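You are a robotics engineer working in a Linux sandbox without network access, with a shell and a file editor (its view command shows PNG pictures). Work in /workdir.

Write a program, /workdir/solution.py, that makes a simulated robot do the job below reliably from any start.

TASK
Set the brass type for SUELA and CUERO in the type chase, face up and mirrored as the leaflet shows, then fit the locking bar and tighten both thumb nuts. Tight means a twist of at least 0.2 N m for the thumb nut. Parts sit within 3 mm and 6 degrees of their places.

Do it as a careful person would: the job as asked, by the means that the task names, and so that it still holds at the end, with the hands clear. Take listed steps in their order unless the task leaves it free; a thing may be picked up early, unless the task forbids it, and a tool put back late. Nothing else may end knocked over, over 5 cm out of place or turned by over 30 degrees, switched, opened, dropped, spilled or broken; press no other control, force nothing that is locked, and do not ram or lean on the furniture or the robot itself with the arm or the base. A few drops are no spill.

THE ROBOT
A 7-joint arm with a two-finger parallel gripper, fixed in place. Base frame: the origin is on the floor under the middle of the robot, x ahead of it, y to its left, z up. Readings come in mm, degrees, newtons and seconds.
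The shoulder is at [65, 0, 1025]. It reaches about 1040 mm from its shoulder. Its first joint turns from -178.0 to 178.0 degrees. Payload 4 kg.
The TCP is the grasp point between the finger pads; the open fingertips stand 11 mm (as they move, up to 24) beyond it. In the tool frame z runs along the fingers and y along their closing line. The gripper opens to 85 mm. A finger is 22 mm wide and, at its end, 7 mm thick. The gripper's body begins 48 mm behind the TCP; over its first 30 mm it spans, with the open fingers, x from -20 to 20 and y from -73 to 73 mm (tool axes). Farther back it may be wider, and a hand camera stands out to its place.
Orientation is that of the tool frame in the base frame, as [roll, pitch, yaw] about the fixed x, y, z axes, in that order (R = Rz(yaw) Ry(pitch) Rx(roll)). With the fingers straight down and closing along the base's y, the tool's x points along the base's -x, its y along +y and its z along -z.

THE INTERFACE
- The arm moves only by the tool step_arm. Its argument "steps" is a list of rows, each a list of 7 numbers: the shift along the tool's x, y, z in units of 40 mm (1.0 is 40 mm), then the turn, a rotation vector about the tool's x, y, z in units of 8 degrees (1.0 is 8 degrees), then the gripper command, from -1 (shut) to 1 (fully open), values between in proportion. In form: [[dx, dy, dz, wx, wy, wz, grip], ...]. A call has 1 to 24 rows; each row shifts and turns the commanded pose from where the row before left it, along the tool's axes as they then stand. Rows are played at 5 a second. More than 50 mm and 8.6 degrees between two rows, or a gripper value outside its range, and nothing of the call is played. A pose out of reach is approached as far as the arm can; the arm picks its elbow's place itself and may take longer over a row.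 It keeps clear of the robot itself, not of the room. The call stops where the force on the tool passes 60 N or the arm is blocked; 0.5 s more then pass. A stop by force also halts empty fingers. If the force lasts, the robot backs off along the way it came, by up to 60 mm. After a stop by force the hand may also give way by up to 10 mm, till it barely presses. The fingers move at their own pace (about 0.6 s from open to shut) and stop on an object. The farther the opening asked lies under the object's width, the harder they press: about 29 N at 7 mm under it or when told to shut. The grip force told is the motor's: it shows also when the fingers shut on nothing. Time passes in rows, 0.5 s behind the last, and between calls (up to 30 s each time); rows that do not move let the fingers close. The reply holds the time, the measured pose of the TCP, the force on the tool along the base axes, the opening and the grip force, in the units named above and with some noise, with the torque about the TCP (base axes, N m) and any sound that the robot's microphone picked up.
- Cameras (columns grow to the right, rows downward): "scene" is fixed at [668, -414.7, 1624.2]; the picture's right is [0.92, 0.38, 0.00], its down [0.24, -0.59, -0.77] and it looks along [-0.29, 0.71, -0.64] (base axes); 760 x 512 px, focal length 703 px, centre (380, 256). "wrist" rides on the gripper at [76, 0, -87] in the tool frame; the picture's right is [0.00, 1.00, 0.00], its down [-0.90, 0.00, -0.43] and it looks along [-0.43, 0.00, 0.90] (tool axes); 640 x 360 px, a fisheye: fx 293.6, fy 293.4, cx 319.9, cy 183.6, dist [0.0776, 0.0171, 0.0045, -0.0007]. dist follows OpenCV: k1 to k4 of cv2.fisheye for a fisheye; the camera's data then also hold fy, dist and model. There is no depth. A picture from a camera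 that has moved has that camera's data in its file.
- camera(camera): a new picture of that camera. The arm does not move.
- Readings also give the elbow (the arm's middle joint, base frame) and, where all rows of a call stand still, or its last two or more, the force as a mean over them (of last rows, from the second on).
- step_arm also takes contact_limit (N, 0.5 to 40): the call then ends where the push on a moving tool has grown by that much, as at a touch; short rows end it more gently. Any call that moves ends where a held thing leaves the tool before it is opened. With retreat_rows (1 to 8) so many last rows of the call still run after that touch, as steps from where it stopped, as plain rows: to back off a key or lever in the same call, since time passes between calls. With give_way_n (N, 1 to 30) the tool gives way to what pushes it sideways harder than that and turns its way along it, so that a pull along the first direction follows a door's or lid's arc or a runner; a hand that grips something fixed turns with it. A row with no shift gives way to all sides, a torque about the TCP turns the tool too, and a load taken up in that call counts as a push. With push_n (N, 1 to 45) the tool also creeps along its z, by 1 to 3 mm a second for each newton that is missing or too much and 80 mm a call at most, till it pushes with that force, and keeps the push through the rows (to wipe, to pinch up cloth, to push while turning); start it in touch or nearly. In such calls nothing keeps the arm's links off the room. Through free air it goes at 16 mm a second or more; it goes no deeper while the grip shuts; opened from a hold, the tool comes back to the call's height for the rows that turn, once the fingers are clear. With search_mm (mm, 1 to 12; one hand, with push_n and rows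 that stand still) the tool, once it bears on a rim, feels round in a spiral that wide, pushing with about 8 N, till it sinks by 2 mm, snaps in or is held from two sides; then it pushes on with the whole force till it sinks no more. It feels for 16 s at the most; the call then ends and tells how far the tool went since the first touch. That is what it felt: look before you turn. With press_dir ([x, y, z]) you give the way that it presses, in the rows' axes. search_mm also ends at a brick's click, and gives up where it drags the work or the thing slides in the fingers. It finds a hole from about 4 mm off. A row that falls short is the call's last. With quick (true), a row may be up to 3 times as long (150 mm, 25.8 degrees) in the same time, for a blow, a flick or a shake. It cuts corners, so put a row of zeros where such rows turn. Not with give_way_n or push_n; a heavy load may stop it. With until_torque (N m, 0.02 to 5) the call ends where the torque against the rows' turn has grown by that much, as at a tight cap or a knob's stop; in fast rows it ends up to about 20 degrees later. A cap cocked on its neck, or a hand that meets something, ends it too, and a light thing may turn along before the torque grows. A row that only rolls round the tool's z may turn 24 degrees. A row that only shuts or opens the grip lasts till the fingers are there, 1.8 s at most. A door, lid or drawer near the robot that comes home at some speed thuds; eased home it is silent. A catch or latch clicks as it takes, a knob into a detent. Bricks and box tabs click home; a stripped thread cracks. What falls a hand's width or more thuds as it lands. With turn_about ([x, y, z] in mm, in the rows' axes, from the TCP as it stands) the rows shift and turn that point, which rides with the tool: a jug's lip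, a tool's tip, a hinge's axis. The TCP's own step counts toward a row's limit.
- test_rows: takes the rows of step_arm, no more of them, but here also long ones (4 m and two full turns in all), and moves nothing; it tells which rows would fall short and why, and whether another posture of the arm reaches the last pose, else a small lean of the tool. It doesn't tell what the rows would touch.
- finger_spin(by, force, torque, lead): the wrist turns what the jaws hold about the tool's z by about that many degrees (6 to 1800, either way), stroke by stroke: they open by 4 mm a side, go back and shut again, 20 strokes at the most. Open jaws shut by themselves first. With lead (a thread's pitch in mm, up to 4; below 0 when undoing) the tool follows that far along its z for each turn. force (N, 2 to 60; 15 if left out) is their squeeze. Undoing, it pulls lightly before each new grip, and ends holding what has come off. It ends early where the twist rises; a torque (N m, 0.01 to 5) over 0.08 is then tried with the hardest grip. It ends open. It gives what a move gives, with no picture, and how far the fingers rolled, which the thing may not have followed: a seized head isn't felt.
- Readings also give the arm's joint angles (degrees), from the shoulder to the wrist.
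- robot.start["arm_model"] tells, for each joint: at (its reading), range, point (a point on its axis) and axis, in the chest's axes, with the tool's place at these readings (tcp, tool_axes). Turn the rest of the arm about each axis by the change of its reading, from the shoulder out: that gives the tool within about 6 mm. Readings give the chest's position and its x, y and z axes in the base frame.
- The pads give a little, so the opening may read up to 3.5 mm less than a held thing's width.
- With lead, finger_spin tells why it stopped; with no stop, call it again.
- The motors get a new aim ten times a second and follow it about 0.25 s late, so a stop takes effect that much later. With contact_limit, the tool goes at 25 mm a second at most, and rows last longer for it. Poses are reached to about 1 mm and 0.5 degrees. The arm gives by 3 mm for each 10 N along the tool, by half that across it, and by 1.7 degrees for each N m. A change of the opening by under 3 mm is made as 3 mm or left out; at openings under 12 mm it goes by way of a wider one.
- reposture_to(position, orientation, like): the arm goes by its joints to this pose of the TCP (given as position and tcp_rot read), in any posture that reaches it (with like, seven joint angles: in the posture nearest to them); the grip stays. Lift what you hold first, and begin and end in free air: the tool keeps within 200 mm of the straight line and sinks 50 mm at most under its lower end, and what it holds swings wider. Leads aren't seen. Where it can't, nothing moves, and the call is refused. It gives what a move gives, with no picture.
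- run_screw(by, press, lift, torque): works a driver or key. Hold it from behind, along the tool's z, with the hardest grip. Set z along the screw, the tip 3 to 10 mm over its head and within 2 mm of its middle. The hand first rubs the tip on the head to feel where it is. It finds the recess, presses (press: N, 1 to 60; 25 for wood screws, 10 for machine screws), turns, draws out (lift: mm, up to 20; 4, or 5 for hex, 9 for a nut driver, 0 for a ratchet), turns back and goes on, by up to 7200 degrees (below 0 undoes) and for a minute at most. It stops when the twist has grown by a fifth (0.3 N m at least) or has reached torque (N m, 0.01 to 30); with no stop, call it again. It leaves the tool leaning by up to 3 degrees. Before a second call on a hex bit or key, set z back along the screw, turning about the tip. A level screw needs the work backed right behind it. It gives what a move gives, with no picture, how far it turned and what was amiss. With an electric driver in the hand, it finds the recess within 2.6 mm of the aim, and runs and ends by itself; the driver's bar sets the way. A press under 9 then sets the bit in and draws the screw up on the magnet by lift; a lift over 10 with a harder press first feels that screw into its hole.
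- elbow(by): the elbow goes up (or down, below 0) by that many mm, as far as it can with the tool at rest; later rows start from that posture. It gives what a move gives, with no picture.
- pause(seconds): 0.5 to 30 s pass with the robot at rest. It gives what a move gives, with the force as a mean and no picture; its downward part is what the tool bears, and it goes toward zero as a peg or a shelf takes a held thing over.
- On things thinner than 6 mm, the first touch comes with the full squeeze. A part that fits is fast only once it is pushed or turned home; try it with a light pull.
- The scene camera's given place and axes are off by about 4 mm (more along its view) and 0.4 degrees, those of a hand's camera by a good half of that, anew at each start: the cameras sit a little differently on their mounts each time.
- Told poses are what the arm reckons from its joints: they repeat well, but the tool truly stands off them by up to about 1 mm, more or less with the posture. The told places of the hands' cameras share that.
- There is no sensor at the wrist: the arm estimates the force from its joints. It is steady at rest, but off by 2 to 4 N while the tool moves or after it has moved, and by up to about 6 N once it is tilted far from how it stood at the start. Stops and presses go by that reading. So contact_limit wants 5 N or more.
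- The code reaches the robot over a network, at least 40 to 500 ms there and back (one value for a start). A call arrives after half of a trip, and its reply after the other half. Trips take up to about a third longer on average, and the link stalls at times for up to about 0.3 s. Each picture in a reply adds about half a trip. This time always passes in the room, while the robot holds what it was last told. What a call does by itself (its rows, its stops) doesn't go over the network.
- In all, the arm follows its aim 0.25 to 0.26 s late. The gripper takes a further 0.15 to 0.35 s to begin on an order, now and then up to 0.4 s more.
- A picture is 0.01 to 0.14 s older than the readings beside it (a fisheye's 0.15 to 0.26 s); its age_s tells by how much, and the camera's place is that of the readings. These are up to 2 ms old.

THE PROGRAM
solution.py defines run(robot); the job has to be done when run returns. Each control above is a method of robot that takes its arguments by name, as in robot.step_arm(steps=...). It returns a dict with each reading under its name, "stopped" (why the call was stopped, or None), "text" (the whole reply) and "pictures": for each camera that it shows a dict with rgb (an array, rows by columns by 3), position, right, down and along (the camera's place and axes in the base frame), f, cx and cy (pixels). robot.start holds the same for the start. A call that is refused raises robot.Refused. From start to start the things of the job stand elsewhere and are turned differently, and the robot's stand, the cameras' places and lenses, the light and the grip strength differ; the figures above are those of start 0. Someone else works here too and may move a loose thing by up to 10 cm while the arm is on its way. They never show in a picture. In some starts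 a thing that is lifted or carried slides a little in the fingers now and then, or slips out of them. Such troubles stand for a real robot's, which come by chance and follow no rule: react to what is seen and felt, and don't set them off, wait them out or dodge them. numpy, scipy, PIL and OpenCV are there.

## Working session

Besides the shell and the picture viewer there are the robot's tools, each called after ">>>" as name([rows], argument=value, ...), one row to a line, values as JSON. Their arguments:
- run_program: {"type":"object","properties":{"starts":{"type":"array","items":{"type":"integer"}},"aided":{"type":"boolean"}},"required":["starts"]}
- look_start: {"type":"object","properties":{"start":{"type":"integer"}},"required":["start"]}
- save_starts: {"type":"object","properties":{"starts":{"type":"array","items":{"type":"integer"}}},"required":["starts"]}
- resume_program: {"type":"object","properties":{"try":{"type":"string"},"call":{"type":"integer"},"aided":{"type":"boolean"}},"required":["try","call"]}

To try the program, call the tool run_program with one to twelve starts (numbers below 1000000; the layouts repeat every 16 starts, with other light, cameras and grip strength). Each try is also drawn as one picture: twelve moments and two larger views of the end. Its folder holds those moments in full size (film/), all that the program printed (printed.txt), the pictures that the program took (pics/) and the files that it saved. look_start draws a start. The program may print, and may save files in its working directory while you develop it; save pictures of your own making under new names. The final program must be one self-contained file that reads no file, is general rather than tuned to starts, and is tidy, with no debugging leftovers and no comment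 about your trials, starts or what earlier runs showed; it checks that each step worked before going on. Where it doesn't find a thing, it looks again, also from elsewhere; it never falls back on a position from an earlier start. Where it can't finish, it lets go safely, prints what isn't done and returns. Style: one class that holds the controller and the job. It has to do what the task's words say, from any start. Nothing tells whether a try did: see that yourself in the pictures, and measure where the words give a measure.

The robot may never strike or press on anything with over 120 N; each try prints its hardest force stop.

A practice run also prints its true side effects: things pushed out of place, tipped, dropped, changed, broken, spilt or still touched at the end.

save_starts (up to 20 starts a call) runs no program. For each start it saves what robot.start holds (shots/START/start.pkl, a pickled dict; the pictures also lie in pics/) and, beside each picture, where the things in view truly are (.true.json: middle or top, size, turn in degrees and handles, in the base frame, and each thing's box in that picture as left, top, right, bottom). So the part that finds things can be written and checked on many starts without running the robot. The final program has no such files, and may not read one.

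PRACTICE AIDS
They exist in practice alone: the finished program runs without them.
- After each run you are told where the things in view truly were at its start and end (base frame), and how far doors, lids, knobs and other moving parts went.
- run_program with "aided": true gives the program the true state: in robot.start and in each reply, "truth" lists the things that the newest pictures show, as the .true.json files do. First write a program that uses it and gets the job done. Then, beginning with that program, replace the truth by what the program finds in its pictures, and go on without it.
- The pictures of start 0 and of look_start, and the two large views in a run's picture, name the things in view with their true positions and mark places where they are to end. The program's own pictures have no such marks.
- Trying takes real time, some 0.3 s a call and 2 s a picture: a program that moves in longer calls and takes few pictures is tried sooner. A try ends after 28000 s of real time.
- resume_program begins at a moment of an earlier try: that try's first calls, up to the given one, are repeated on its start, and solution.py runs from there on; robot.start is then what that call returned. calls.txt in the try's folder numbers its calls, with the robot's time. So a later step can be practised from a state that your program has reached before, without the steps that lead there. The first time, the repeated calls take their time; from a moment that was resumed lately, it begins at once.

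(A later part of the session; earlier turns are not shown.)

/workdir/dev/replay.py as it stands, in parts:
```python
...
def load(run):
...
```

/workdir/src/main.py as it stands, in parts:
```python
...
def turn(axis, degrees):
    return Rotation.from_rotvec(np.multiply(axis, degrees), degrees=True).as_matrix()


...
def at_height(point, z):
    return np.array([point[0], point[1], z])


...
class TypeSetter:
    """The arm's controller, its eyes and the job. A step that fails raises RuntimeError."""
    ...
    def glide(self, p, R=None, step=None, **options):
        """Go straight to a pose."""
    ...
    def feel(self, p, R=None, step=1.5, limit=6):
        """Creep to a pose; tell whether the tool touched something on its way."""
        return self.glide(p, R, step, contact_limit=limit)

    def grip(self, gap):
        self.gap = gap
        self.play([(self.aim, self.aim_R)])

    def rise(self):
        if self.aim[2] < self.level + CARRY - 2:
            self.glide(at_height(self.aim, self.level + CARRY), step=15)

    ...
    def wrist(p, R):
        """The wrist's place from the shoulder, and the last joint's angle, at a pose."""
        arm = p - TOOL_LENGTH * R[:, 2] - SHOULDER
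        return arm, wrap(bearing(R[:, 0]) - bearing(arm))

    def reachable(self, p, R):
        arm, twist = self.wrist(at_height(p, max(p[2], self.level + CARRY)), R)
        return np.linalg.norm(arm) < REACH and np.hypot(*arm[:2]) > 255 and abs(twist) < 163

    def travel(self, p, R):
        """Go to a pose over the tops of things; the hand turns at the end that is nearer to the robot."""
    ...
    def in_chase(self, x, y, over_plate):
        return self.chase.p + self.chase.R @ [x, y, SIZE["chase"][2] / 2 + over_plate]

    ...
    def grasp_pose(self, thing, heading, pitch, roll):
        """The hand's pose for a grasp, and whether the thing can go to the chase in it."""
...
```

>>> run_program(starts=[0,1,2,3], aided=true)

```text
start 0: the program ran to its end; ended at 1001 s after 416 calls; force stops 0; side effects: none; picture: runs/012_start0/film.png
truly, at the start (base frame, mm): letter s type middle [574.0, 483.0, 752.0], turned 168.0 degrees; letter u type middle [308.0, 806.0, 752.0], turned 86.0 degrees; letter e type middle [291.0, 390.0, 752.0], turned 78.0 degrees; letter l type middle [258.0, 618.0, 752.0], turned -124.0 degrees; letter a type middle [472.0, 340.0, 752.0], turned -30.0 degrees; letter c type middle [258.0, 729.0, 752.0], turned -94.0 degrees; letter u type middle [604.0, 401.0, 752.0], turned 29.0 degrees; letter e type middle [214.0, 574.0, 752.0], turned -117.0 degrees; letter r type middle [255.0, 425.0, 752.0], turned -8.0 degrees; letter o type middle [197.0, 526.0, 752.0], turned 90.0 degrees; locking bar middle [436.0, 658.0, 744.0], turned -18.0 degrees; thumb nut middle [88.0, 608.0, 747.0], turned 54.0 degrees; thumb nut middle [450.0, 247.0, 747.0], turned 152.0 degrees; letter m type middle [276.0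, 686.0, 752.0], turned -51.0 degrees; type chase middle [362.0, 518.0, 760.0], turned -45.0 degrees
truly, at the end (base frame, mm): letter s type middle [429.0, 538.0, 764.0], turned 135.0 degrees; letter u type middle [391.0, 523.0, 764.0], turned -45.0 degrees; letter e type middle [406.0, 561.0, 764.0], turned -45.0 degrees; letter l type middle [397.0, 570.0, 764.0], turned -45.0 degrees; letter a type middle [385.0, 582.0, 764.0], turned -45.0 degrees; letter c type middle [403.0, 511.0, 764.0], turned -45.0 degrees; letter u type middle [417.0, 549.0, 764.0], turned -45.0 degrees; letter e type middle [379.0, 534.0, 764.0], turned -45.0 degrees; letter r type middle [369.0, 545.0, 764.0], turned -45.0 degrees; letter o type middle [357.0, 557.0, 764.0], turned -45.0 degrees; locking bar middle [392.0, 549.0, 763.0], turned -45.0 degrees; thumb nut middle [336.0, 605.0, 775.0], turned -40.0 degrees; thumb nut middle [449.0, 491.0, 775.0], turned 156.0 degrees; type chase middle [362.0, 518.0, 760.0], turned -45.0 degrees; letter m type middle [276.0, 686.0, 752.0], turned -51.0 degrees; leaflet middle [554.0, 791.0, 873.0], turned -45.0 degrees
r -4.5 F [-0.7, -0.9, -2.0]
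331 t522 check_chase True chase[392.29 549.28 749.3 ] y-45.0 s0.82
331 t522 set_letter ===== O [-31.56 -18.93  14.  ]
335 t526 recognise bar[434.64 659.5  744.3 ] y161.7 s0.82 (err [-1.4  1.5  0.3] 180)
338 t530 pick held [-0.1  -0.   28.37] final False lean [ 0.37  0.03 -0.93] open 16.4 F 28.6 J [ 73.  72.  15.  37.   6.  62. -88.]
346 t544 park bar[454.46 388.6  744.34] y-164.1 s1.00 (err [-0.5  0.6  0.3] -178)
350 t548 recognise bar[455.4  389.58 744.34] y-166.4 s0.79 (err [0.4 1.6 0.3] 180)
353 t552 pick held [-0.22 -0.   21.26] final True lean [ 0.  0. -1.] open 16.0 F 28.9 J [ 41.  51.  -6.  82.   6.  47. -35.]
360 t563 check_chase True chase[392.17 549.21 749.3 ] y-45.1 s0.63
360 t563 hover  TRUE slide [ 0.6 -0.2  0.3] tilt 0
363 t567 lower 0 0 22.00 14.07 180 -> False at [-0.67  0.37 27.66] under 13.7 F [-1.1, -2.3, -0.6]
369 t576 press_on 9.20
373 t583 press_on 9.10
377 t587 recognise nut[449.45 248.78 747.3 ] y25.0 s0.89 (err [-0.6  1.8  0.3] -127)
380 t592 pick held [-0.2 -0.  20.7] final True lean [-0. -0. -1.] open 25.6 F 29.2 J [ 38.  42.   8. 103. -10.  35. -88.]
385 t598 check_chase True chase[391.73 549.4  749.3 ] y-45.0 s0.72
385 t598 hover  TRUE slide [1.8 0.4 0.2] tilt 0
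nut in hand [0.34 0.   0.  ] 0.19230769230769232
389 t604 lower 80.00 0 22.00 12.00 -> True at [79.47 -0.51 32.2 ] under 15.2 F [0.9, -0.7, -1.4]
   !390 finger_spin [448.8, 491.3, 799.7] 38.4 fingers rolled: 800.0 | strokes: 5
   !391 finger_spin [449.0, 491.9, 797.3] 38.4 fingers rolled: 900.0 | strokes: 6
   !392 finger_spin [448.3, 491.6, 797.1] 38.4 fingers rolled: 476.0 | strokes: 5 | stopped: the twist at the wrist rose to the torque asked for
397 t793 recognise nut[ 87.12 609.33 747.3 ] y15.0 s0.69 (err [-0.9  1.3  0.3] -39)
400 t798 pick held [-0.62  0.   20.4 ] final True lean [-0.  0. -1.] open 25.6 F 29.1 J [ 86.  57.  -4.  68.   4.  55. -60.]
407 t808 check_chase True chase[391.61 549.27 749.3 ] y-45.2 s0.80
407 t808 hover  TRUE slide [ 0.4 -0.  -0.3] tilt 1
nut in hand [-0.44 -0.    0.  ] 0.34615384615384615
411 t814 lower -80.00 0 22.00 12.00 -> True at [-79.38  -0.11  32.  ] under 15.0 F [-0.2, -1.1, -0.4]
   !412 finger_spin [336.0, 604.7, 800.1] 38.4 fingers rolled: 780.0 | strokes: 5
   !413 finger_spin [335.7, 605.0, 798.1] 38.4 fingers rolled: 720.0 | strokes: 5
   !414 finger_spin [335.7, 605.2, 796.9] 38.4 fingers rolled: 656.0 | strokes: 6 | stopped: the twist at the wrist rose to the torque asked for
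The job is done.

start 1: the program ran to its end; ended at 930 s after 368 calls; force stops 0; side effects: none; picture: runs/012_start1/film.png
truly, at the start (base frame, mm): letter s type middle [558.0, 442.0, 752.0], turned 138.0 degrees; letter u type middle [129.0, 484.0, 752.0], turned -126.0 degrees; letter e type middle [468.0, 617.0, 752.0], turned 3.0 degrees; letter l type middle [229.0, 621.0, 752.0], turned -142.0 degrees; letter a type middle [563.0, 362.0, 752.0], turned -111.0 degrees; letter c type middle [331.0, 634.0, 752.0], turned -70.0 degrees; letter u type middle [503.0, 374.0, 752.0], turned 50.0 degrees; letter e type middle [298.0, 333.0, 752.0], turned -82.0 degrees; letter r type middle [548.0, 278.0, 752.0], turned -93.0 degrees; letter o type middle [234.0, 539.0, 752.0], turned -29.0 degrees; locking bar middle [450.0, 525.0, 744.0], turned -46.0 degrees; thumb nut middle [185.0, 464.0, 747.0], turned 166.0 degrees; thumb nut middle [389.0, 270.0, 747.0], turned -17.0 degrees; type chase middle [362.0, 447.0, 760.0], turned -45.0 degrees; letter t type middle [488.0, 233.0, 752.0], turned -35.0 degrees; letter m type middle [276.0, 615.0, 752.0], turned -51.0 degrees
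truly, at the end (base frame, mm): letter s type middle [428.0, 467.0, 764.0], turned 135.0 degrees; letter u type middle [417.0, 478.0, 764.0], turned -45.0 degrees; letter e type middle [379.0, 462.0, 764.0], turned -45.0 degrees; letter l type middle [397.0, 500.0, 764.0], turned -46.0 degrees; letter a type middle [384.0, 511.0, 764.0], turned -45.0 degrees; letter c type middle [402.0, 440.0, 764.0], turned -45.0 degrees; letter u type middle [390.0, 451.0, 764.0], turned -45.0 degrees; letter e type middle [406.0, 490.0, 764.0], turned -46.0 degrees; letter r type middle [369.0, 473.0, 764.0], turned -45.0 degrees; letter o type middle [356.0, 486.0, 764.0], turned -45.0 degrees; locking bar middle [392.0, 477.0, 763.0], turned -45.0 degrees; thumb nut middle [336.0, 534.0, 775.0], turned 79.0 degrees; thumb nut middle [448.0, 420.0, 775.0], turned -17.0 degrees; type chase middle [362.0, 447.0, 760.0], turned -45.0 degrees; letter m type middle [276.0, 615.0, 752.0], turned -51.0 degrees; leaflet middle [585.0, 690.0, 873.0], turned -47.0 degrees
-1.2] tilt 0
292 t462 check_chase True chase[390.98 477.31 748.8 ] y-45.1 s0.93
292 t462 hover  TRUE slide [ 1.9  0.2 -0.8] tilt 0
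292 t462 check_letter 0.13 -0.75 0.71 TRUE slide [ 1.9  0.2 -0.8] tilt 0
295 t469 lower -31.94 -19.00 0 -5.50 -> False at [-32.2  -19.11  15.84] under -5.2 F [-0.3, 0.6, -1.4]
300 t474 check_chase True chase[390.74 476.97 748.8 ] y-45.1 s0.88
300 t474 set_letter ===== O [-32.24 -19.54  14.  ]
304 t477 recognise bar[448.53 525.58 743.8 ] y133.8 s0.82 (err [-1.5  0.6 -0.2] 180)
307 t483 pick held [ 0.39  0.   21.3 ] final True lean [ 0. -0. -1.] open 16.0 F 42.8 J [  52.   63.   -3.   54.    3.   63. -102.]
312 t488 check_chase True chase[390.97 477.27 748.8 ] y-45.1 s0.72
312 t488 hover  TRUE slide [ 1.2 -0.  -1.1] tilt 0
315 t493 lower 0 0 22.00 9.30 180 -> False at [ 0.19  0.51 23.67] under 9.7 F [-1.1, 1.0, -1.0]
321 t503 press_on 8.60
325 t510 press_on 9.00
329 t515 recognise nut[386.92 270.97 746.8 ] y2.8 s0.89 (err [-2.1  1.  -0.2] 20)
332 t521 pick held [-0.54 -0.   20.4 ] final True lean [ 0. -0. -1.] open 25.4 F 43.0 J [  39.   40.   -1.  110.    2.   30. -102.]
337 t527 check_chase True chase[390.39 477.51 748.8 ] y-45.1 s0.85
337 t527 hover  TRUE slide [ 1.9 -0.7 -1.3] tilt 1
nut in hand [ 0.5 -0.  -0. ] 0.3076923076923077
341 t533 lower 80.00 0 22.00 12.00 -> True at [79.98  0.41 31.8 ] under 14.8 F [-0.6, 2.5, -0.6]
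   !342 finger_spin [448.5, 419.4, 798.9] 37.8 fingers rolled: 820.0 | strokes: 6
   !343 finger_spin [448.5, 419.7, 797.7] 37.8 fingers rolled: 900.0 | strokes: 6
   !344 finger_spin [448.4, 419.5, 797.2] 37.8 fingers rolled: 450.0 | strokes: 5 | stopped: the twist at the wrist rose to the torque asked for
349 t722 recognise nut[183.86 463.61 746.8 ] y7.0 s0.67 (err [-1.1 -0.4 -0.2] -159)
352 t728 pick held [ 0.26  0.   20.1 ] final True lean [-0.01  0.   -1.  ] open 25.7 F 42.9 J [ 73.  44.  -3.  99.   3.  37. -55.]
359 t737 check_chase True chase[390.22 476.49 748.8 ] y-45.4 s0.70
359 t737 hover  TRUE slide [ 0.7  0.1 -0.9] tilt 0
nut in hand [ 0.46 -0.    0.  ] 0.23076923076923078
363 t743 lower -80.00 0 22.00 12.00 -> True at [-79.74   0.6   31.9 ] under 14.9 F [-1.3, 1.6, -1.8]
   !364 finger_spin [334.9, 532.7, 797.9] 38.2 fingers rolled: 800.0 | strokes: 5
   !365 finger_spin [336.0, 533.7, 793.9] 38.6 fingers rolled: 900.0 | strokes: 6
   !366 finger_spin [334.0, 533.0, 792.8] 37.8 fingers rolled: 450.0 | strokes: 5 | stopped: the twist at the wrist rose to the torque asked for
The job is done.

start 2: the program ran to its end; ended at 444 s after 216 calls; force stops 0; side effects: none; picture: runs/012_start2/film.png
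truly, at the start (base frame, mm): letter s type middle [333.0, 260.0, 752.0], turned 39.0 degrees; letter u type middle [195.0, 473.0, 752.0], turned 108.0 degrees; letter e type middle [723.0, 341.0, 752.0], turned 148.0 degrees; letter l type middle [457.0, 526.0, 752.0], turned -129.0 degrees; letter a type middle [303.0, 293.0, 752.0], turned 60.0 degrees; letter c type middle [511.0, 512.0, 752.0], turned -77.0 degrees; letter u type middle [451.0, 236.0, 752.0], turned 122.0 degrees; letter e type middle [230.0, 439.0, 752.0], turned -37.0 degrees; letter r type middle [579.0, 312.0, 752.0], turned 86.0 degrees; letter o type middle [273.0, 480.0, 752.0], turned -54.0 degrees; locking bar middle [610.0, 415.0, 744.0], turned 131.0 degrees; thumb nut middle [144.0, 490.0, 747.0], turned -127.0 degrees; thumb nut middle [478.0, 299.0, 747.0], turned 1.0 degrees; letter m type middle [311.0, 580.0, 752.0], turned -51.0 degrees; type chase middle [398.0, 412.0, 760.0], turned -45.0 degrees
truly, at the end (base frame, mm): letter s type middle [465.0, 433.0, 764.0], turned 135.0 degrees; letter u type middle [195.0, 473.0, 752.0], turned 108.0 degrees; letter e type middle [723.0, 341.0, 752.0], turned 148.0 degrees; letter l type middle [431.0, 644.0, 747.0], turned -22.0 degrees; letter a type middle [303.0, 293.0, 752.0], turned 60.0 degrees; letter c type middle [511.0, 512.0, 752.0], turned -77.0 degrees; letter u type middle [453.0, 444.0, 764.0], turned -45.0 degrees; letter e type middle [442.0, 455.0, 764.0], turned -45.0 degrees; letter r type middle [579.0, 312.0, 752.0], turned 86.0 degrees; letter o type middle [273.0, 480.0, 752.0], turned -54.0 degrees; locking bar middle [610.0, 415.0, 744.0], turned 131.0 degrees; thumb nut middle [144.0, 490.0,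 747.0], turned -127.0 degrees; thumb nut middle [478.0, 299.0, 747.0], turned 1.0 degrees; letter m type middle [311.0, 580.0, 752.0], turned -51.0 degrees; type chase middle [398.0, 412.0, 760.0], turned -45.0 degrees; right footbed middle [103.0, 845.0, 745.0], turned -44.0 degrees
94 t186 lower 13.38 19.00 0 -5.50 -> True at [14.   17.96 20.21] under -0.8 F [-4.0, 2.5, 0.9]
97 t190 lower 13.38 17.80 0 -5.50 -> True at [13.15 17.81 19.81] under -1.2 F [-1.9, 0.6, -0.5]
100 t194 lower 12.58 18.40 0 -5.50 -> True at [12.93 19.16 20.63] under -0.4 F [-2.7, 1.1, 1.4]
103 t198 lower 14.18 18.40 0 -5.50 -> False at [13.93 17.74 15.61] under -5.4 F [-4.5, 0.8, 1.0]
109 t204 check_chase True chase[428.89 443.15 749.4 ] y-44.9 s0.95
109 t204 set_letter ===== U [16.3  19.34 14.  ]
112 t208 recognise E[230.91 440.15 751.4 ] y-36.9 s0.95 (err [ 0.9  1.1 -0.6] 0)
115 t215 pick held [ 5.62  0.   24.8 ] final True lean [-0. -0. -1.] open 19.9 F 24.2 J [ 75.  42.   9. 100. -10.  38. -98.]
117 t216 check_letter -0.10 -2.12 0.64 TRUE slide [ 0.2  0.4 -0.6] tilt 0
122 t223 check_chase True chase[429.08 443.02 749.4 ] y-45.0 s0.96
122 t223 hover  TRUE slide [-0.2  0.4 -0.5] tilt 0
122 t223 check_letter -0.46 0.93 0.76 TRUE slide [-0.2  0.4 -0.5] tilt 0
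125 t230 lower -3.20 18.40 0 -5.50 -> False at [-3.77 17.41 14.97] under -6.0 F [-0.7, 0.8, 1.2]
131 t238 check_chase True chase[429.27 443.07 749.4 ] y-45.0 s0.95
131 t238 set_letter ===== E [ 0.63 19.32 14.  ]
136 t247 recognise None
set_letter: L is not where it was seen
141 t260 recognise L[457.9  526.71 751.4 ] y-129.5 s0.80 (err [ 0.9  0.7 -0.6] -1)
144 t266 pick held [-7.04  0.   24.51] final True lean [ 0. -0. -1.] open 19.9 F 24.6 J [51. 64. -6. 49.  6. 67. -6.]
146 t268 check_letter -0.37 3.81 0.89 TRUE slide [-1.  -0.2 -0.6] tilt 0
   !148 step_arm [458.9, 529.1, 832.9] 0.0 stopped in row 1: the held thing left the tool; the commanded pose is now the measured one
set_letter: L slipped out of the fingers
153 t281 recognise None
set_letter: L is not where it was seen
174 t328 survey R0.95 C0.96 T0.95 O0.96 U0.95 M0.96 E0.95 A0.93 nut0.78 A0.80 L0.87 bar0.69 nut0.67 M0.79
179 t343 recognise None
set_letter: L is not where it was seen
192 t379 survey M0.94 R0.94 C0.97 T0.94 O0.95 E0.96 U0.95 nut0.83 A0.95 A0.80 C0.76 M0.91 L0.89 bar0.72 nut0.69
197 t394 recognise None
set_letter: L is not where it was seen
210 t429 survey M0.94 R0.94 C0.97 T0.95 O0.96 nut0.89 E0.95 U0.95 A0.92 A0.82 L0.89 A0.80 nut0.72 R0.87 bar0.71 L0.77
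215 t441 recognise U[ 70.18 470.46 751.4 ] y-134.8 s0.90 (err [-124.8   -2.5   -0.6] 117)
set_letter: what was taken for L is U
Not done: L of SUELA, A of SUELA, C of CUERO, U of CUERO, E of CUERO, R of CUERO, O of CUERO, the locking bar, the first thumb nut, the second thumb nut

start 3: the program ran to its end; ended at 1188 s after 411 calls; force stops 0; side effects: none; picture: runs/012_start3/film.png
truly, at the start (base frame, mm): letter s type middle [511.0, 130.0, 752.0], turned 129.0 degrees; letter u type middle [287.0, 255.0, 752.0], turned -89.0 degrees; letter e type middle [559.0, 246.0, 752.0], turned -44.0 degrees; letter l type middle [423.0, 470.0, 752.0], turned -146.0 degrees; letter a type middle [667.0, 329.0, 752.0], turned 24.0 degrees; letter c type middle [388.0, 490.0, 752.0], turned -155.0 degrees; letter u type middle [796.0, 230.0, 752.0], turned 105.0 degrees; letter e type middle [221.0, 370.0, 752.0], turned 119.0 degrees; letter r type middle [391.0, 157.0, 752.0], turned 85.0 degrees; letter o type middle [277.0, 390.0, 752.0], turned 116.0 degrees; locking bar middle [548.0, 427.0, 744.0], turned -26.0 degrees; thumb nut middle [302.0, 438.0, 747.0], turned 7.0 degrees; thumb nut middle [594.0, 148.0, 747.0], turned -16.0 degrees; letter m type middle [346.0, 474.0, 752.0], turned -51.0 degrees; type chase middle [433.0, 306.0, 760.0], turned -45.0 degrees; leaflet middle [634.0, 569.0, 873.0], turned -44.0 degrees
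truly, at the end (base frame, mm): letter s type middle [500.0, 326.0, 764.0], turned -45.0 degrees; letter u type middle [488.0, 337.0, 764.0], turned -46.0 degrees; letter e type middle [477.0, 348.0, 764.0], turned -46.0 degrees; letter l type middle [468.0, 358.0, 764.0], turned -46.0 degrees; letter a type middle [456.0, 371.0, 764.0], turned -45.0 degrees; letter c type middle [473.0, 299.0, 764.0], turned -45.0 degrees; letter u type middle [462.0, 311.0, 764.0], turned -45.0 degrees; letter e type middle [451.0, 322.0, 764.0], turned -45.0 degrees; letter r type middle [440.0, 332.0, 764.0], turned -45.0 degrees; letter o type middle [428.0, 345.0, 764.0], turned -45.0 degrees; locking bar middle [463.0, 336.0, 763.0], turned -45.0 degrees; thumb nut middle [407.0, 393.0, 775.0], turned -13.0 degrees; thumb nut middle [519.0, 279.0, 775.0], turned -23.0 degrees; type chase middle [433.0, 306.0, 760.0], turned -45.0 degrees; letter m type middle [346.0, 474.0, 752.0], turned -51.0 degrees; leaflet middle [634.0, 569.0, 873.0], turned -44.0 degrees
eck_letter 3.73 -5.55 0.85 TRUE slide [ 3.   0.7 -1.1] tilt 1
334 t579 lower -31.61 -19.00 0 -5.50 -> False at [-31.76 -18.99  16.42] under -4.6 F [1.2, -0.5, 1.7]
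339 t585 check_chase True chase[464.46 335.4  749.1 ] y-45.0 s0.78
339 t585 set_letter ===== O [-32.11 -18.78  14.  ]
345 t591 recognise bar[549.1 427.  744.1] y153.9 s0.79 (err [1.1 0.  0.1] 180)
348 t596 pick held [ 0.69  0.   21.6 ] final True lean [-0.  0. -1.] open 15.9 F 25.6 J [ 44.  62.   8.  56.  -8.  63. -62.]
353 t601 check_chase True chase[464.36 335.34 749.1 ] y-45.0 s0.70
353 t601 hover  TRUE slide [-0.9  1.   0.4] tilt 0
356 t606 lower 0 0 22.00 14.90 180 -> False at [-0.01 -0.14 28.5 ] under 14.5 F [-0.4, -1.5, 1.0]
362 t616 press_on 8.80
366 t623 press_on 8.90
370 t627 recognise nut[595.23 147.72 747.1 ] y-1.0 s0.83 (err [ 1.2 -0.3  0.1] 15)
373 t632 pick held [-0.01 -0.   20.  ] final True lean [-0.  0. -1.] open 25.2 F 25.6 J [ 24.  51.  15.  83. -16.  48. -64.]
378 t638 check_chase True chase[464.13 335.76 749.1 ] y-44.9 s0.72
378 t638 hover  TRUE slide [-0.5  0.8 -0.8] tilt 0
nut in hand [ 0.45 -0.    0.  ] 0.34615384615384615
382 t643 lower 80.00 0 22.00 12.00 -> True at [80.23 -0.17 32.2 ] under 15.2 F [1.4, -0.9, 3.9]
   !383 finger_spin [519.6, 279.9, 798.5] 38.3 fingers rolled: 840.0 | strokes: 6
   !384 finger_spin [519.8, 280.1, 796.4] 38.3 fingers rolled: 900.0 | strokes: 6
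   !385 finger_spin [519.7, 280.4, 792.0] 38.3 fingers rolled: 667.0 | strokes: 8
   !386 finger_spin [520.4, 279.5, 791.8] 38.0 fingers rolled: 674.0 | strokes: 8
   !387 finger_spin [519.7, 279.7, 791.6] 38.3 fingers rolled: 371.0 | strokes: 7 | stopped: the twist at the wrist rose to the torque asked for
392 t992 recognise nut[302.53 438.06 747.1 ] y-24.3 s0.89 (err [0.5 0.1 0.1] -31)
395 t997 pick held [ 0.23  0.   20.4 ] final True lean [ 0. -0. -1.] open 25.2 F 25.5 J [ 44.  50. -28.  94.  31.  44.  53.]
402 t1005 check_chase True chase[464.31 335.86 749.1 ] y-45.3 s0.72
402 t1005 hover  TRUE slide [ 0.6 -0.7 -0.9] tilt 0
nut in hand [-0.43  0.   -0.  ] 0.5384615384615384
406 t1011 lower -80.00 0 22.00 12.00 -> True at [-79.89  -0.09  32.1 ] under 15.1 F [0.9, 0.5, 1.3]
   !407 finger_spin [406.5, 393.1, 798.1] 38.3 fingers rolled: 1010.0 | strokes: 6
   !408 finger_spin [406.7, 392.9, 794.6] 38.3 fingers rolled: 900.0 | strokes: 6
   !409 finger_spin [406.1, 393.3, 792.7] 38.3 fingers rolled: 245.0 | strokes: 4 | stopped: the twist at the wrist rose to the torque asked for
The job is done.
```

```bash
cd /workdir; cat > /tmp/a.py <<'E'
import sys; sys.path.insert(0,'/workdir/dev')
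from replay import *
calls=load('012_start2')
for i in range(144,154):
    n,k,r=calls[i]; print(i,n,len(k.get('steps',[])),r.get('position'),r.get('opening'),r.get('t'),r.get('stopped'),[ (t['centre'],t['yaw'],t.get('tilt')) for t in r.get('truth',[]) if 'letter l' in t['name']])
print(calls[148][1], calls[148][2]['text'][-400:]); print(calls[149][2]['text'][-200:])
for i,(n,k,r) in enumerate(calls):
    if i>153 and n=='camera': print(i,[ (t['centre'],t['yaw'],t.get('tilt')) for t in r.get('truth',[]) if 'letter l' in t['name']],end=' ')
E
python /tmp/a.py; echo; for s in 0 1 2 3; do echo == $s; grep -E "hover|^[a-z_]+:|park|survey" runs/012_start$s/printed.txt | cut -c1-150 | grep -vE "hover  TRUE slide \[ ?-?[01]\.[0-9]? +-?[01]\.[0-9]? +-?[01]\.[0-9]? ?\] tilt [01]$"; done
```

```text
144 step_arm 1 [461.3, 533.1, 775.9] 19.9 266.5 None [([456.0, 527.0, 752.0], -130.0, 0)]
145 pause 0 [461.3, 533.1, 775.9] 19.9 267.8 None [([456.0, 527.0, 752.0], -130.0, 0)]
146 camera 0 None None None None [([456.0, 527.0, 752.0], -130.0, 0)]
147 step_arm 4 [461.0, 532.8, 832.6] 16.8 269.8 None [([451.0, 547.0, 763.0], -167.0, 78)]
148 step_arm 3 [458.9, 529.1, 832.9] 0.0 270.5 stopped in row 1: the held thing left the tool; the commanded pose is now the measured one [([431.0, 644.0, 747.0], -22.0, 90)]
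149 step_arm 9 [99.1, 619.5, 832.4] 37.8 274.0 None [([431.0, 644.0, 747.0], -22.0, 90)]
150 reposture_to 0 [98.7, 619.5, 832.7] 37.8 278.6 None [([431.0, 644.0, 747.0], -22.0, 90)]
151 step_arm 1 [101.3, 648.6, 832.5] 37.8 279.5 None [([431.0, 644.0, 747.0], -22.0, 90)]
152 pause 0 [101.0, 648.3, 832.4] 37.8 280.7 None [([431.0, 644.0, 747.0], -22.0, 90)]
153 camera 0 None None None None [([431.0, 644.0, 747.0], -22.0, 90)]
{'steps': [[-0.5635014609038491, 0.04245436491331715, 4.006410454621018e-06, 0.0019529215122770208, -0.0001332379596910369, 0.007486398014600226, -1.0], [-0.5634567755151829, 0.04304336969877972, 2.832379775483778e-06, 0.00195292151227702, -0.00013323795969103714, 0.007486398014600138, -1.0], [-0.5634114744888266, 0.04363232711076823, 1.4969091042922207e-06, 0.00195292151227702, -0.00013323795969103714, 0.00748639801460058, -1.0]]} ist_torque: [-0.24, -0.38, 0.01]
opening: 0.0
finger_force: 19.9
joint angles: [50.6, 59.8, -6.6, 48.1, 6.0, 72.2, -5.4]
elbow: [295.0, 276.9, 1237.0]
joints allow a turn about the tool's z of: [190.0, -200.0]
chest position: [0.0, -0.1, 1024.7]
chest axes: [[1.0, 0.0, 0.0], [0.0, 1.0, 0.0], [0.0, 0.0, 1.0]]
stopped in row 1: the held thing left the tool; the commanded pose is now the measured one
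65.5, -9.3]
elbow: [123.0, 335.0, 1272.0]
joints allow a turn about the tool's z of: [200.0, -210.0]
chest position: [0.0, -0.1, 1024.7]
chest axes: [[1.0, 0.0, 0.0], [0.0, 1.0, 0.0], [0.0, 0.0, 1.0]]
159 [([431.0, 644.0, 747.0], -22.0, 90)] 164 [([431.0, 644.0, 747.0], -22.0, 90)] 169 [([431.0, 644.0, 747.0], -22.0, 90)] 174 [([431.0, 644.0, 747.0], -22.0, 90)] 179 [([431.0, 644.0, 747.0], -22.0, 90)] 183 [([431.0, 644.0, 747.0], -22.0, 90)] 186 [([431.0, 644.0, 747.0], -22.0, 90)] 189 [([431.0, 644.0, 747.0], -22.0, 90)] 192 [([431.0, 644.0, 747.0], -22.0, 90)] 197 [([431.0, 644.0, 747.0], -22.0, 90)] 201 [([431.0, 644.0, 747.0], -22.0, 90)] 204 [([431.0, 644.0, 747.0], -22.0, 90)] 207 [([431.0, 644.0, 747.0], -22.0, 90)] 210 [([431.0, 644.0, 747.0], -22.0, 90)] 215 [([431.0, 644.0, 747.0], -22.0, 90)] 
== 0
41 t80 survey L0.97 E0.95 U0.96 O0.96 M0.95 A0.96 T0.94 S0.96 C0.96 R0.95 E0.95 U0.96 L0.88 bar0.77 nut0.75 L0.88 nut0.69 L0.83 L0.81 T0.76 L0.79
187 t306 park C[154.46 628.6  751.31] y-87.6 s1.00 (err [ 0.5  0.6 -0.7] 0)
228 t370 park U[169.46 643.6  751.3 ] y42.8 s1.00 (err [-0.5  0.6 -0.7] -0)
346 t544 park bar[454.46 388.6  744.34] y-164.1 s1.00 (err [-0.5  0.6  0.3] -178)
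== 1
43 t86 survey R0.93 L0.92 U0.92 A0.95 M0.91 S0.94 C0.93 T0.93 O0.89 E0.95 U0.94 E0.93 nut0.86 E0.89 bar0.81 nut0.79 T0.85 L0.78 L0.76
set_letter: E is not where it was seen
246 t402 hover  TRUE slide [ 2.  -0.6 -1.6] tilt 4
== 2
41 t86 survey L0.97 R0.95 C0.97 T0.95 U0.96 O0.95 E0.95 U0.95 M0.96 E0.96 nut0.83 S0.94 A0.93 L0.90 bar0.75 E0.92 nut0.67 A0.77 T0.80 L0.83
set_letter: L is not where it was seen
set_letter: L slipped out of the fingers
set_letter: L is not where it was seen
174 t328 survey R0.95 C0.96 T0.95 O0.96 U0.95 M0.96 E0.95 A0.93 nut0.78 A0.80 L0.87 bar0.69 nut0.67 M0.79
set_letter: L is not where it was seen
192 t379 survey M0.94 R0.94 C0.97 T0.94 O0.95 E0.96 U0.95 nut0.83 A0.95 A0.80 C0.76 M0.91 L0.89 bar0.72 nut0.69
set_letter: L is not where it was seen
210 t429 survey M0.94 R0.94 C0.97 T0.95 O0.96 nut0.89 E0.95 U0.95 A0.92 A0.82 L0.89 A0.80 nut0.72 R0.87 bar0.71 L0.77
set_letter: what was taken for L is U
== 3
43 t77 survey C0.95 M0.93 nut0.94 E0.92 L0.97 O0.94 T0.95 A0.96 U0.97 S0.95 E0.93 U0.96 R0.95 nut0.78 L0.93 M0.91 L0.85 bar0.74 E0.79 L0.82
set_letter: L is not where it was seen
set_letter: C is not where it was seen
193 t329 survey nut0.97 M0.94 O0.95 C0.97 T0.94 E0.94 U0.96 R0.96 nut0.81 L0.91 T0.78 M0.89 bar0.72 L0.88 E0.80 E0.81
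236 t416 park U[666.2  198.51 751.15] y106.2 s1.00 (err [ 1.2  0.5 -0.8] 0)
279 t490 hover  TRUE slide [ 2.3  0.8 -1.1] tilt 0
305 t532 hover  TRUE slide [-2.  -1.1 -0.8] tilt 0
331 t572 hover  TRUE slide [ 3.   0.7 -1.1] tilt 1
```

View /workdir/runs/012_start2/film.png

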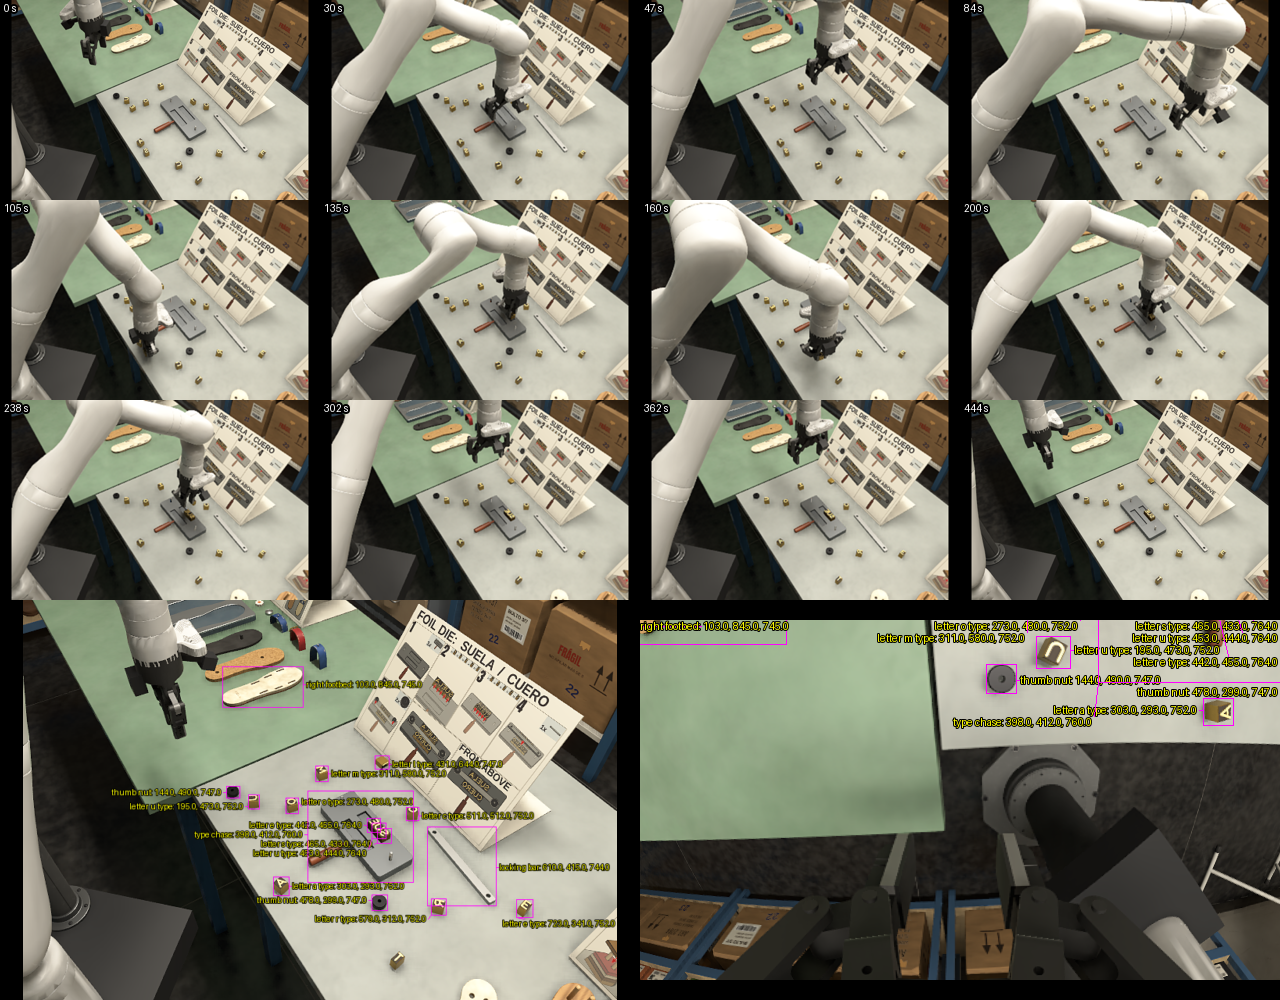

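```bash
cd /workdir; cat > dev/exp_carry.py <<'E'

np.set_printoptions(suppress=True, precision=1, linewidth=200)
SQUEEZE = 20
def run(robot):
    T = TypeSetter(robot); T.level = 740; log = open('log.txt', 'w')
    known = {}
    raw = T.read
    def read(reply, anew=False):
        for t in reply.get('truth') or []:
            k = known.get(t['name'])
            if t['name'] in ('letter u type', 'letter e type', 'thumb nut'): continue
            if k and not (T.held and T.held.name == t['name']) and np.linalg.norm(np.subtract(k['centre'], t['centre'])) > 4:
                print('  moved', t['name'], k['centre'], '->', t['centre'], 'tilt', t.get('tilt'), 'tcp', reply['position'], 't', reply['t'])
            known[t['name']] = t
        if T.held:
            t = known[T.held.name]; R = Rotation.from_euler("xyz", reply["tcp_rot"], degrees=True).as_matrix()
            inh = (np.array(t['centre']) - reply['position']) @ R
            print(t['name'], reply['t'], reply['position'], inh, t.get('tilt'), reply['opening'], reply['finger_force'], reply['stopped'], file=log)
            if np.linalg.norm(inh - T.held.last) > 2.5 or abs(t.get('tilt', 0) - T.held.tilt) > 3:
                print('  slide', t['name'], T.held.last, '->', inh, 'tilt', t.get('tilt'), 'open', reply['opening'], 'z', reply['position'][2], 't', round(reply['t'] - T.held.t, 1))
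            T.held.last, T.held.tilt = inh, t.get('tilt', 0)
        raw(reply, anew)
    T.read = read
    read(robot.start)
    ch = known['type chase']; Rc = turn(Z, ch['yaw']); T.chase = Record(kind='chase', p=at_height(np.array(ch['centre']) + 43 * Rc[:, 1], 749.5), R=Rc)
    n = 0
    for c in 'slacro':
        name = f'letter {c} type'
        if name not in known: continue
        try:
            for _ in range(2):
                t = known[name]; thing = Record(kind=c.upper(), p=np.array(t['centre'], float) - [0, 0, .5], R=turn(Z, t['yaw']))
                gs = [T.grasp_pose(thing, t['yaw'] + f, 0, 0) for f in (0, 180)]; gs = [g for g in gs if T.reachable(g.p, g.R)]
                if not gs: break
                g = min(gs, key=lambda g: abs(T.wrist(g.p, g.R)[1] - T.wrist(T.aim, T.aim_R)[1]))
                T.gap = 30; T.travel(g.p + 50 * Z, g.R)
            if not gs or known[name].get('tilt'): continue
            T.glide(g.p, step=10); T.grip(20 - SQUEEZE)
            if T.reply['opening'] < 19 and SQUEEZE > 5: print('missed', name); T.grip(30); continue
            inh = (thing.p - T.p) @ T.R
            T.held = Record(kind=thing.kind, name=name, p=inh, R=T.R.T @ thing.R, width=20, last=inh, tilt=0, t=T.reply['t']); n += 1
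            T.rise(); T.glide(T.in_chase(0, 0, 70)); T.read(robot.pause(seconds=2)); T.glide(T.in_chase(0, 0, 42), step=6); T.read(robot.pause(seconds=4))
            T.rise(); T.glide(at_height(g.p, T.aim[2]))
            if np.linalg.norm(T.p + T.R @ T.held.last - at_height(thing.p, T.p[2] - 24)) > 20: raise RuntimeError('gone')
            T.glide(g.p + 12 * Z, step=15); T.feel(g.p - 2 * Z, step=3); T.held = None; known.pop(name); T.grip(30); T.rise()
        except RuntimeError as e:
            T.held = None; T.read(robot.pause(seconds=1)); t = known[name]
            print(' ', e, '#', n, 'from', T.p, 'rests', t['centre'], 'tilt', t.get('tilt'), 'dist', round(np.hypot(*(t['centre'] - T.p)[:2])))
    print('carried', n, 'F', T.reply['finger_force'])
E
cat src/main.py dev/exp_carry.py > solution.py
```

```text
(no output)
```

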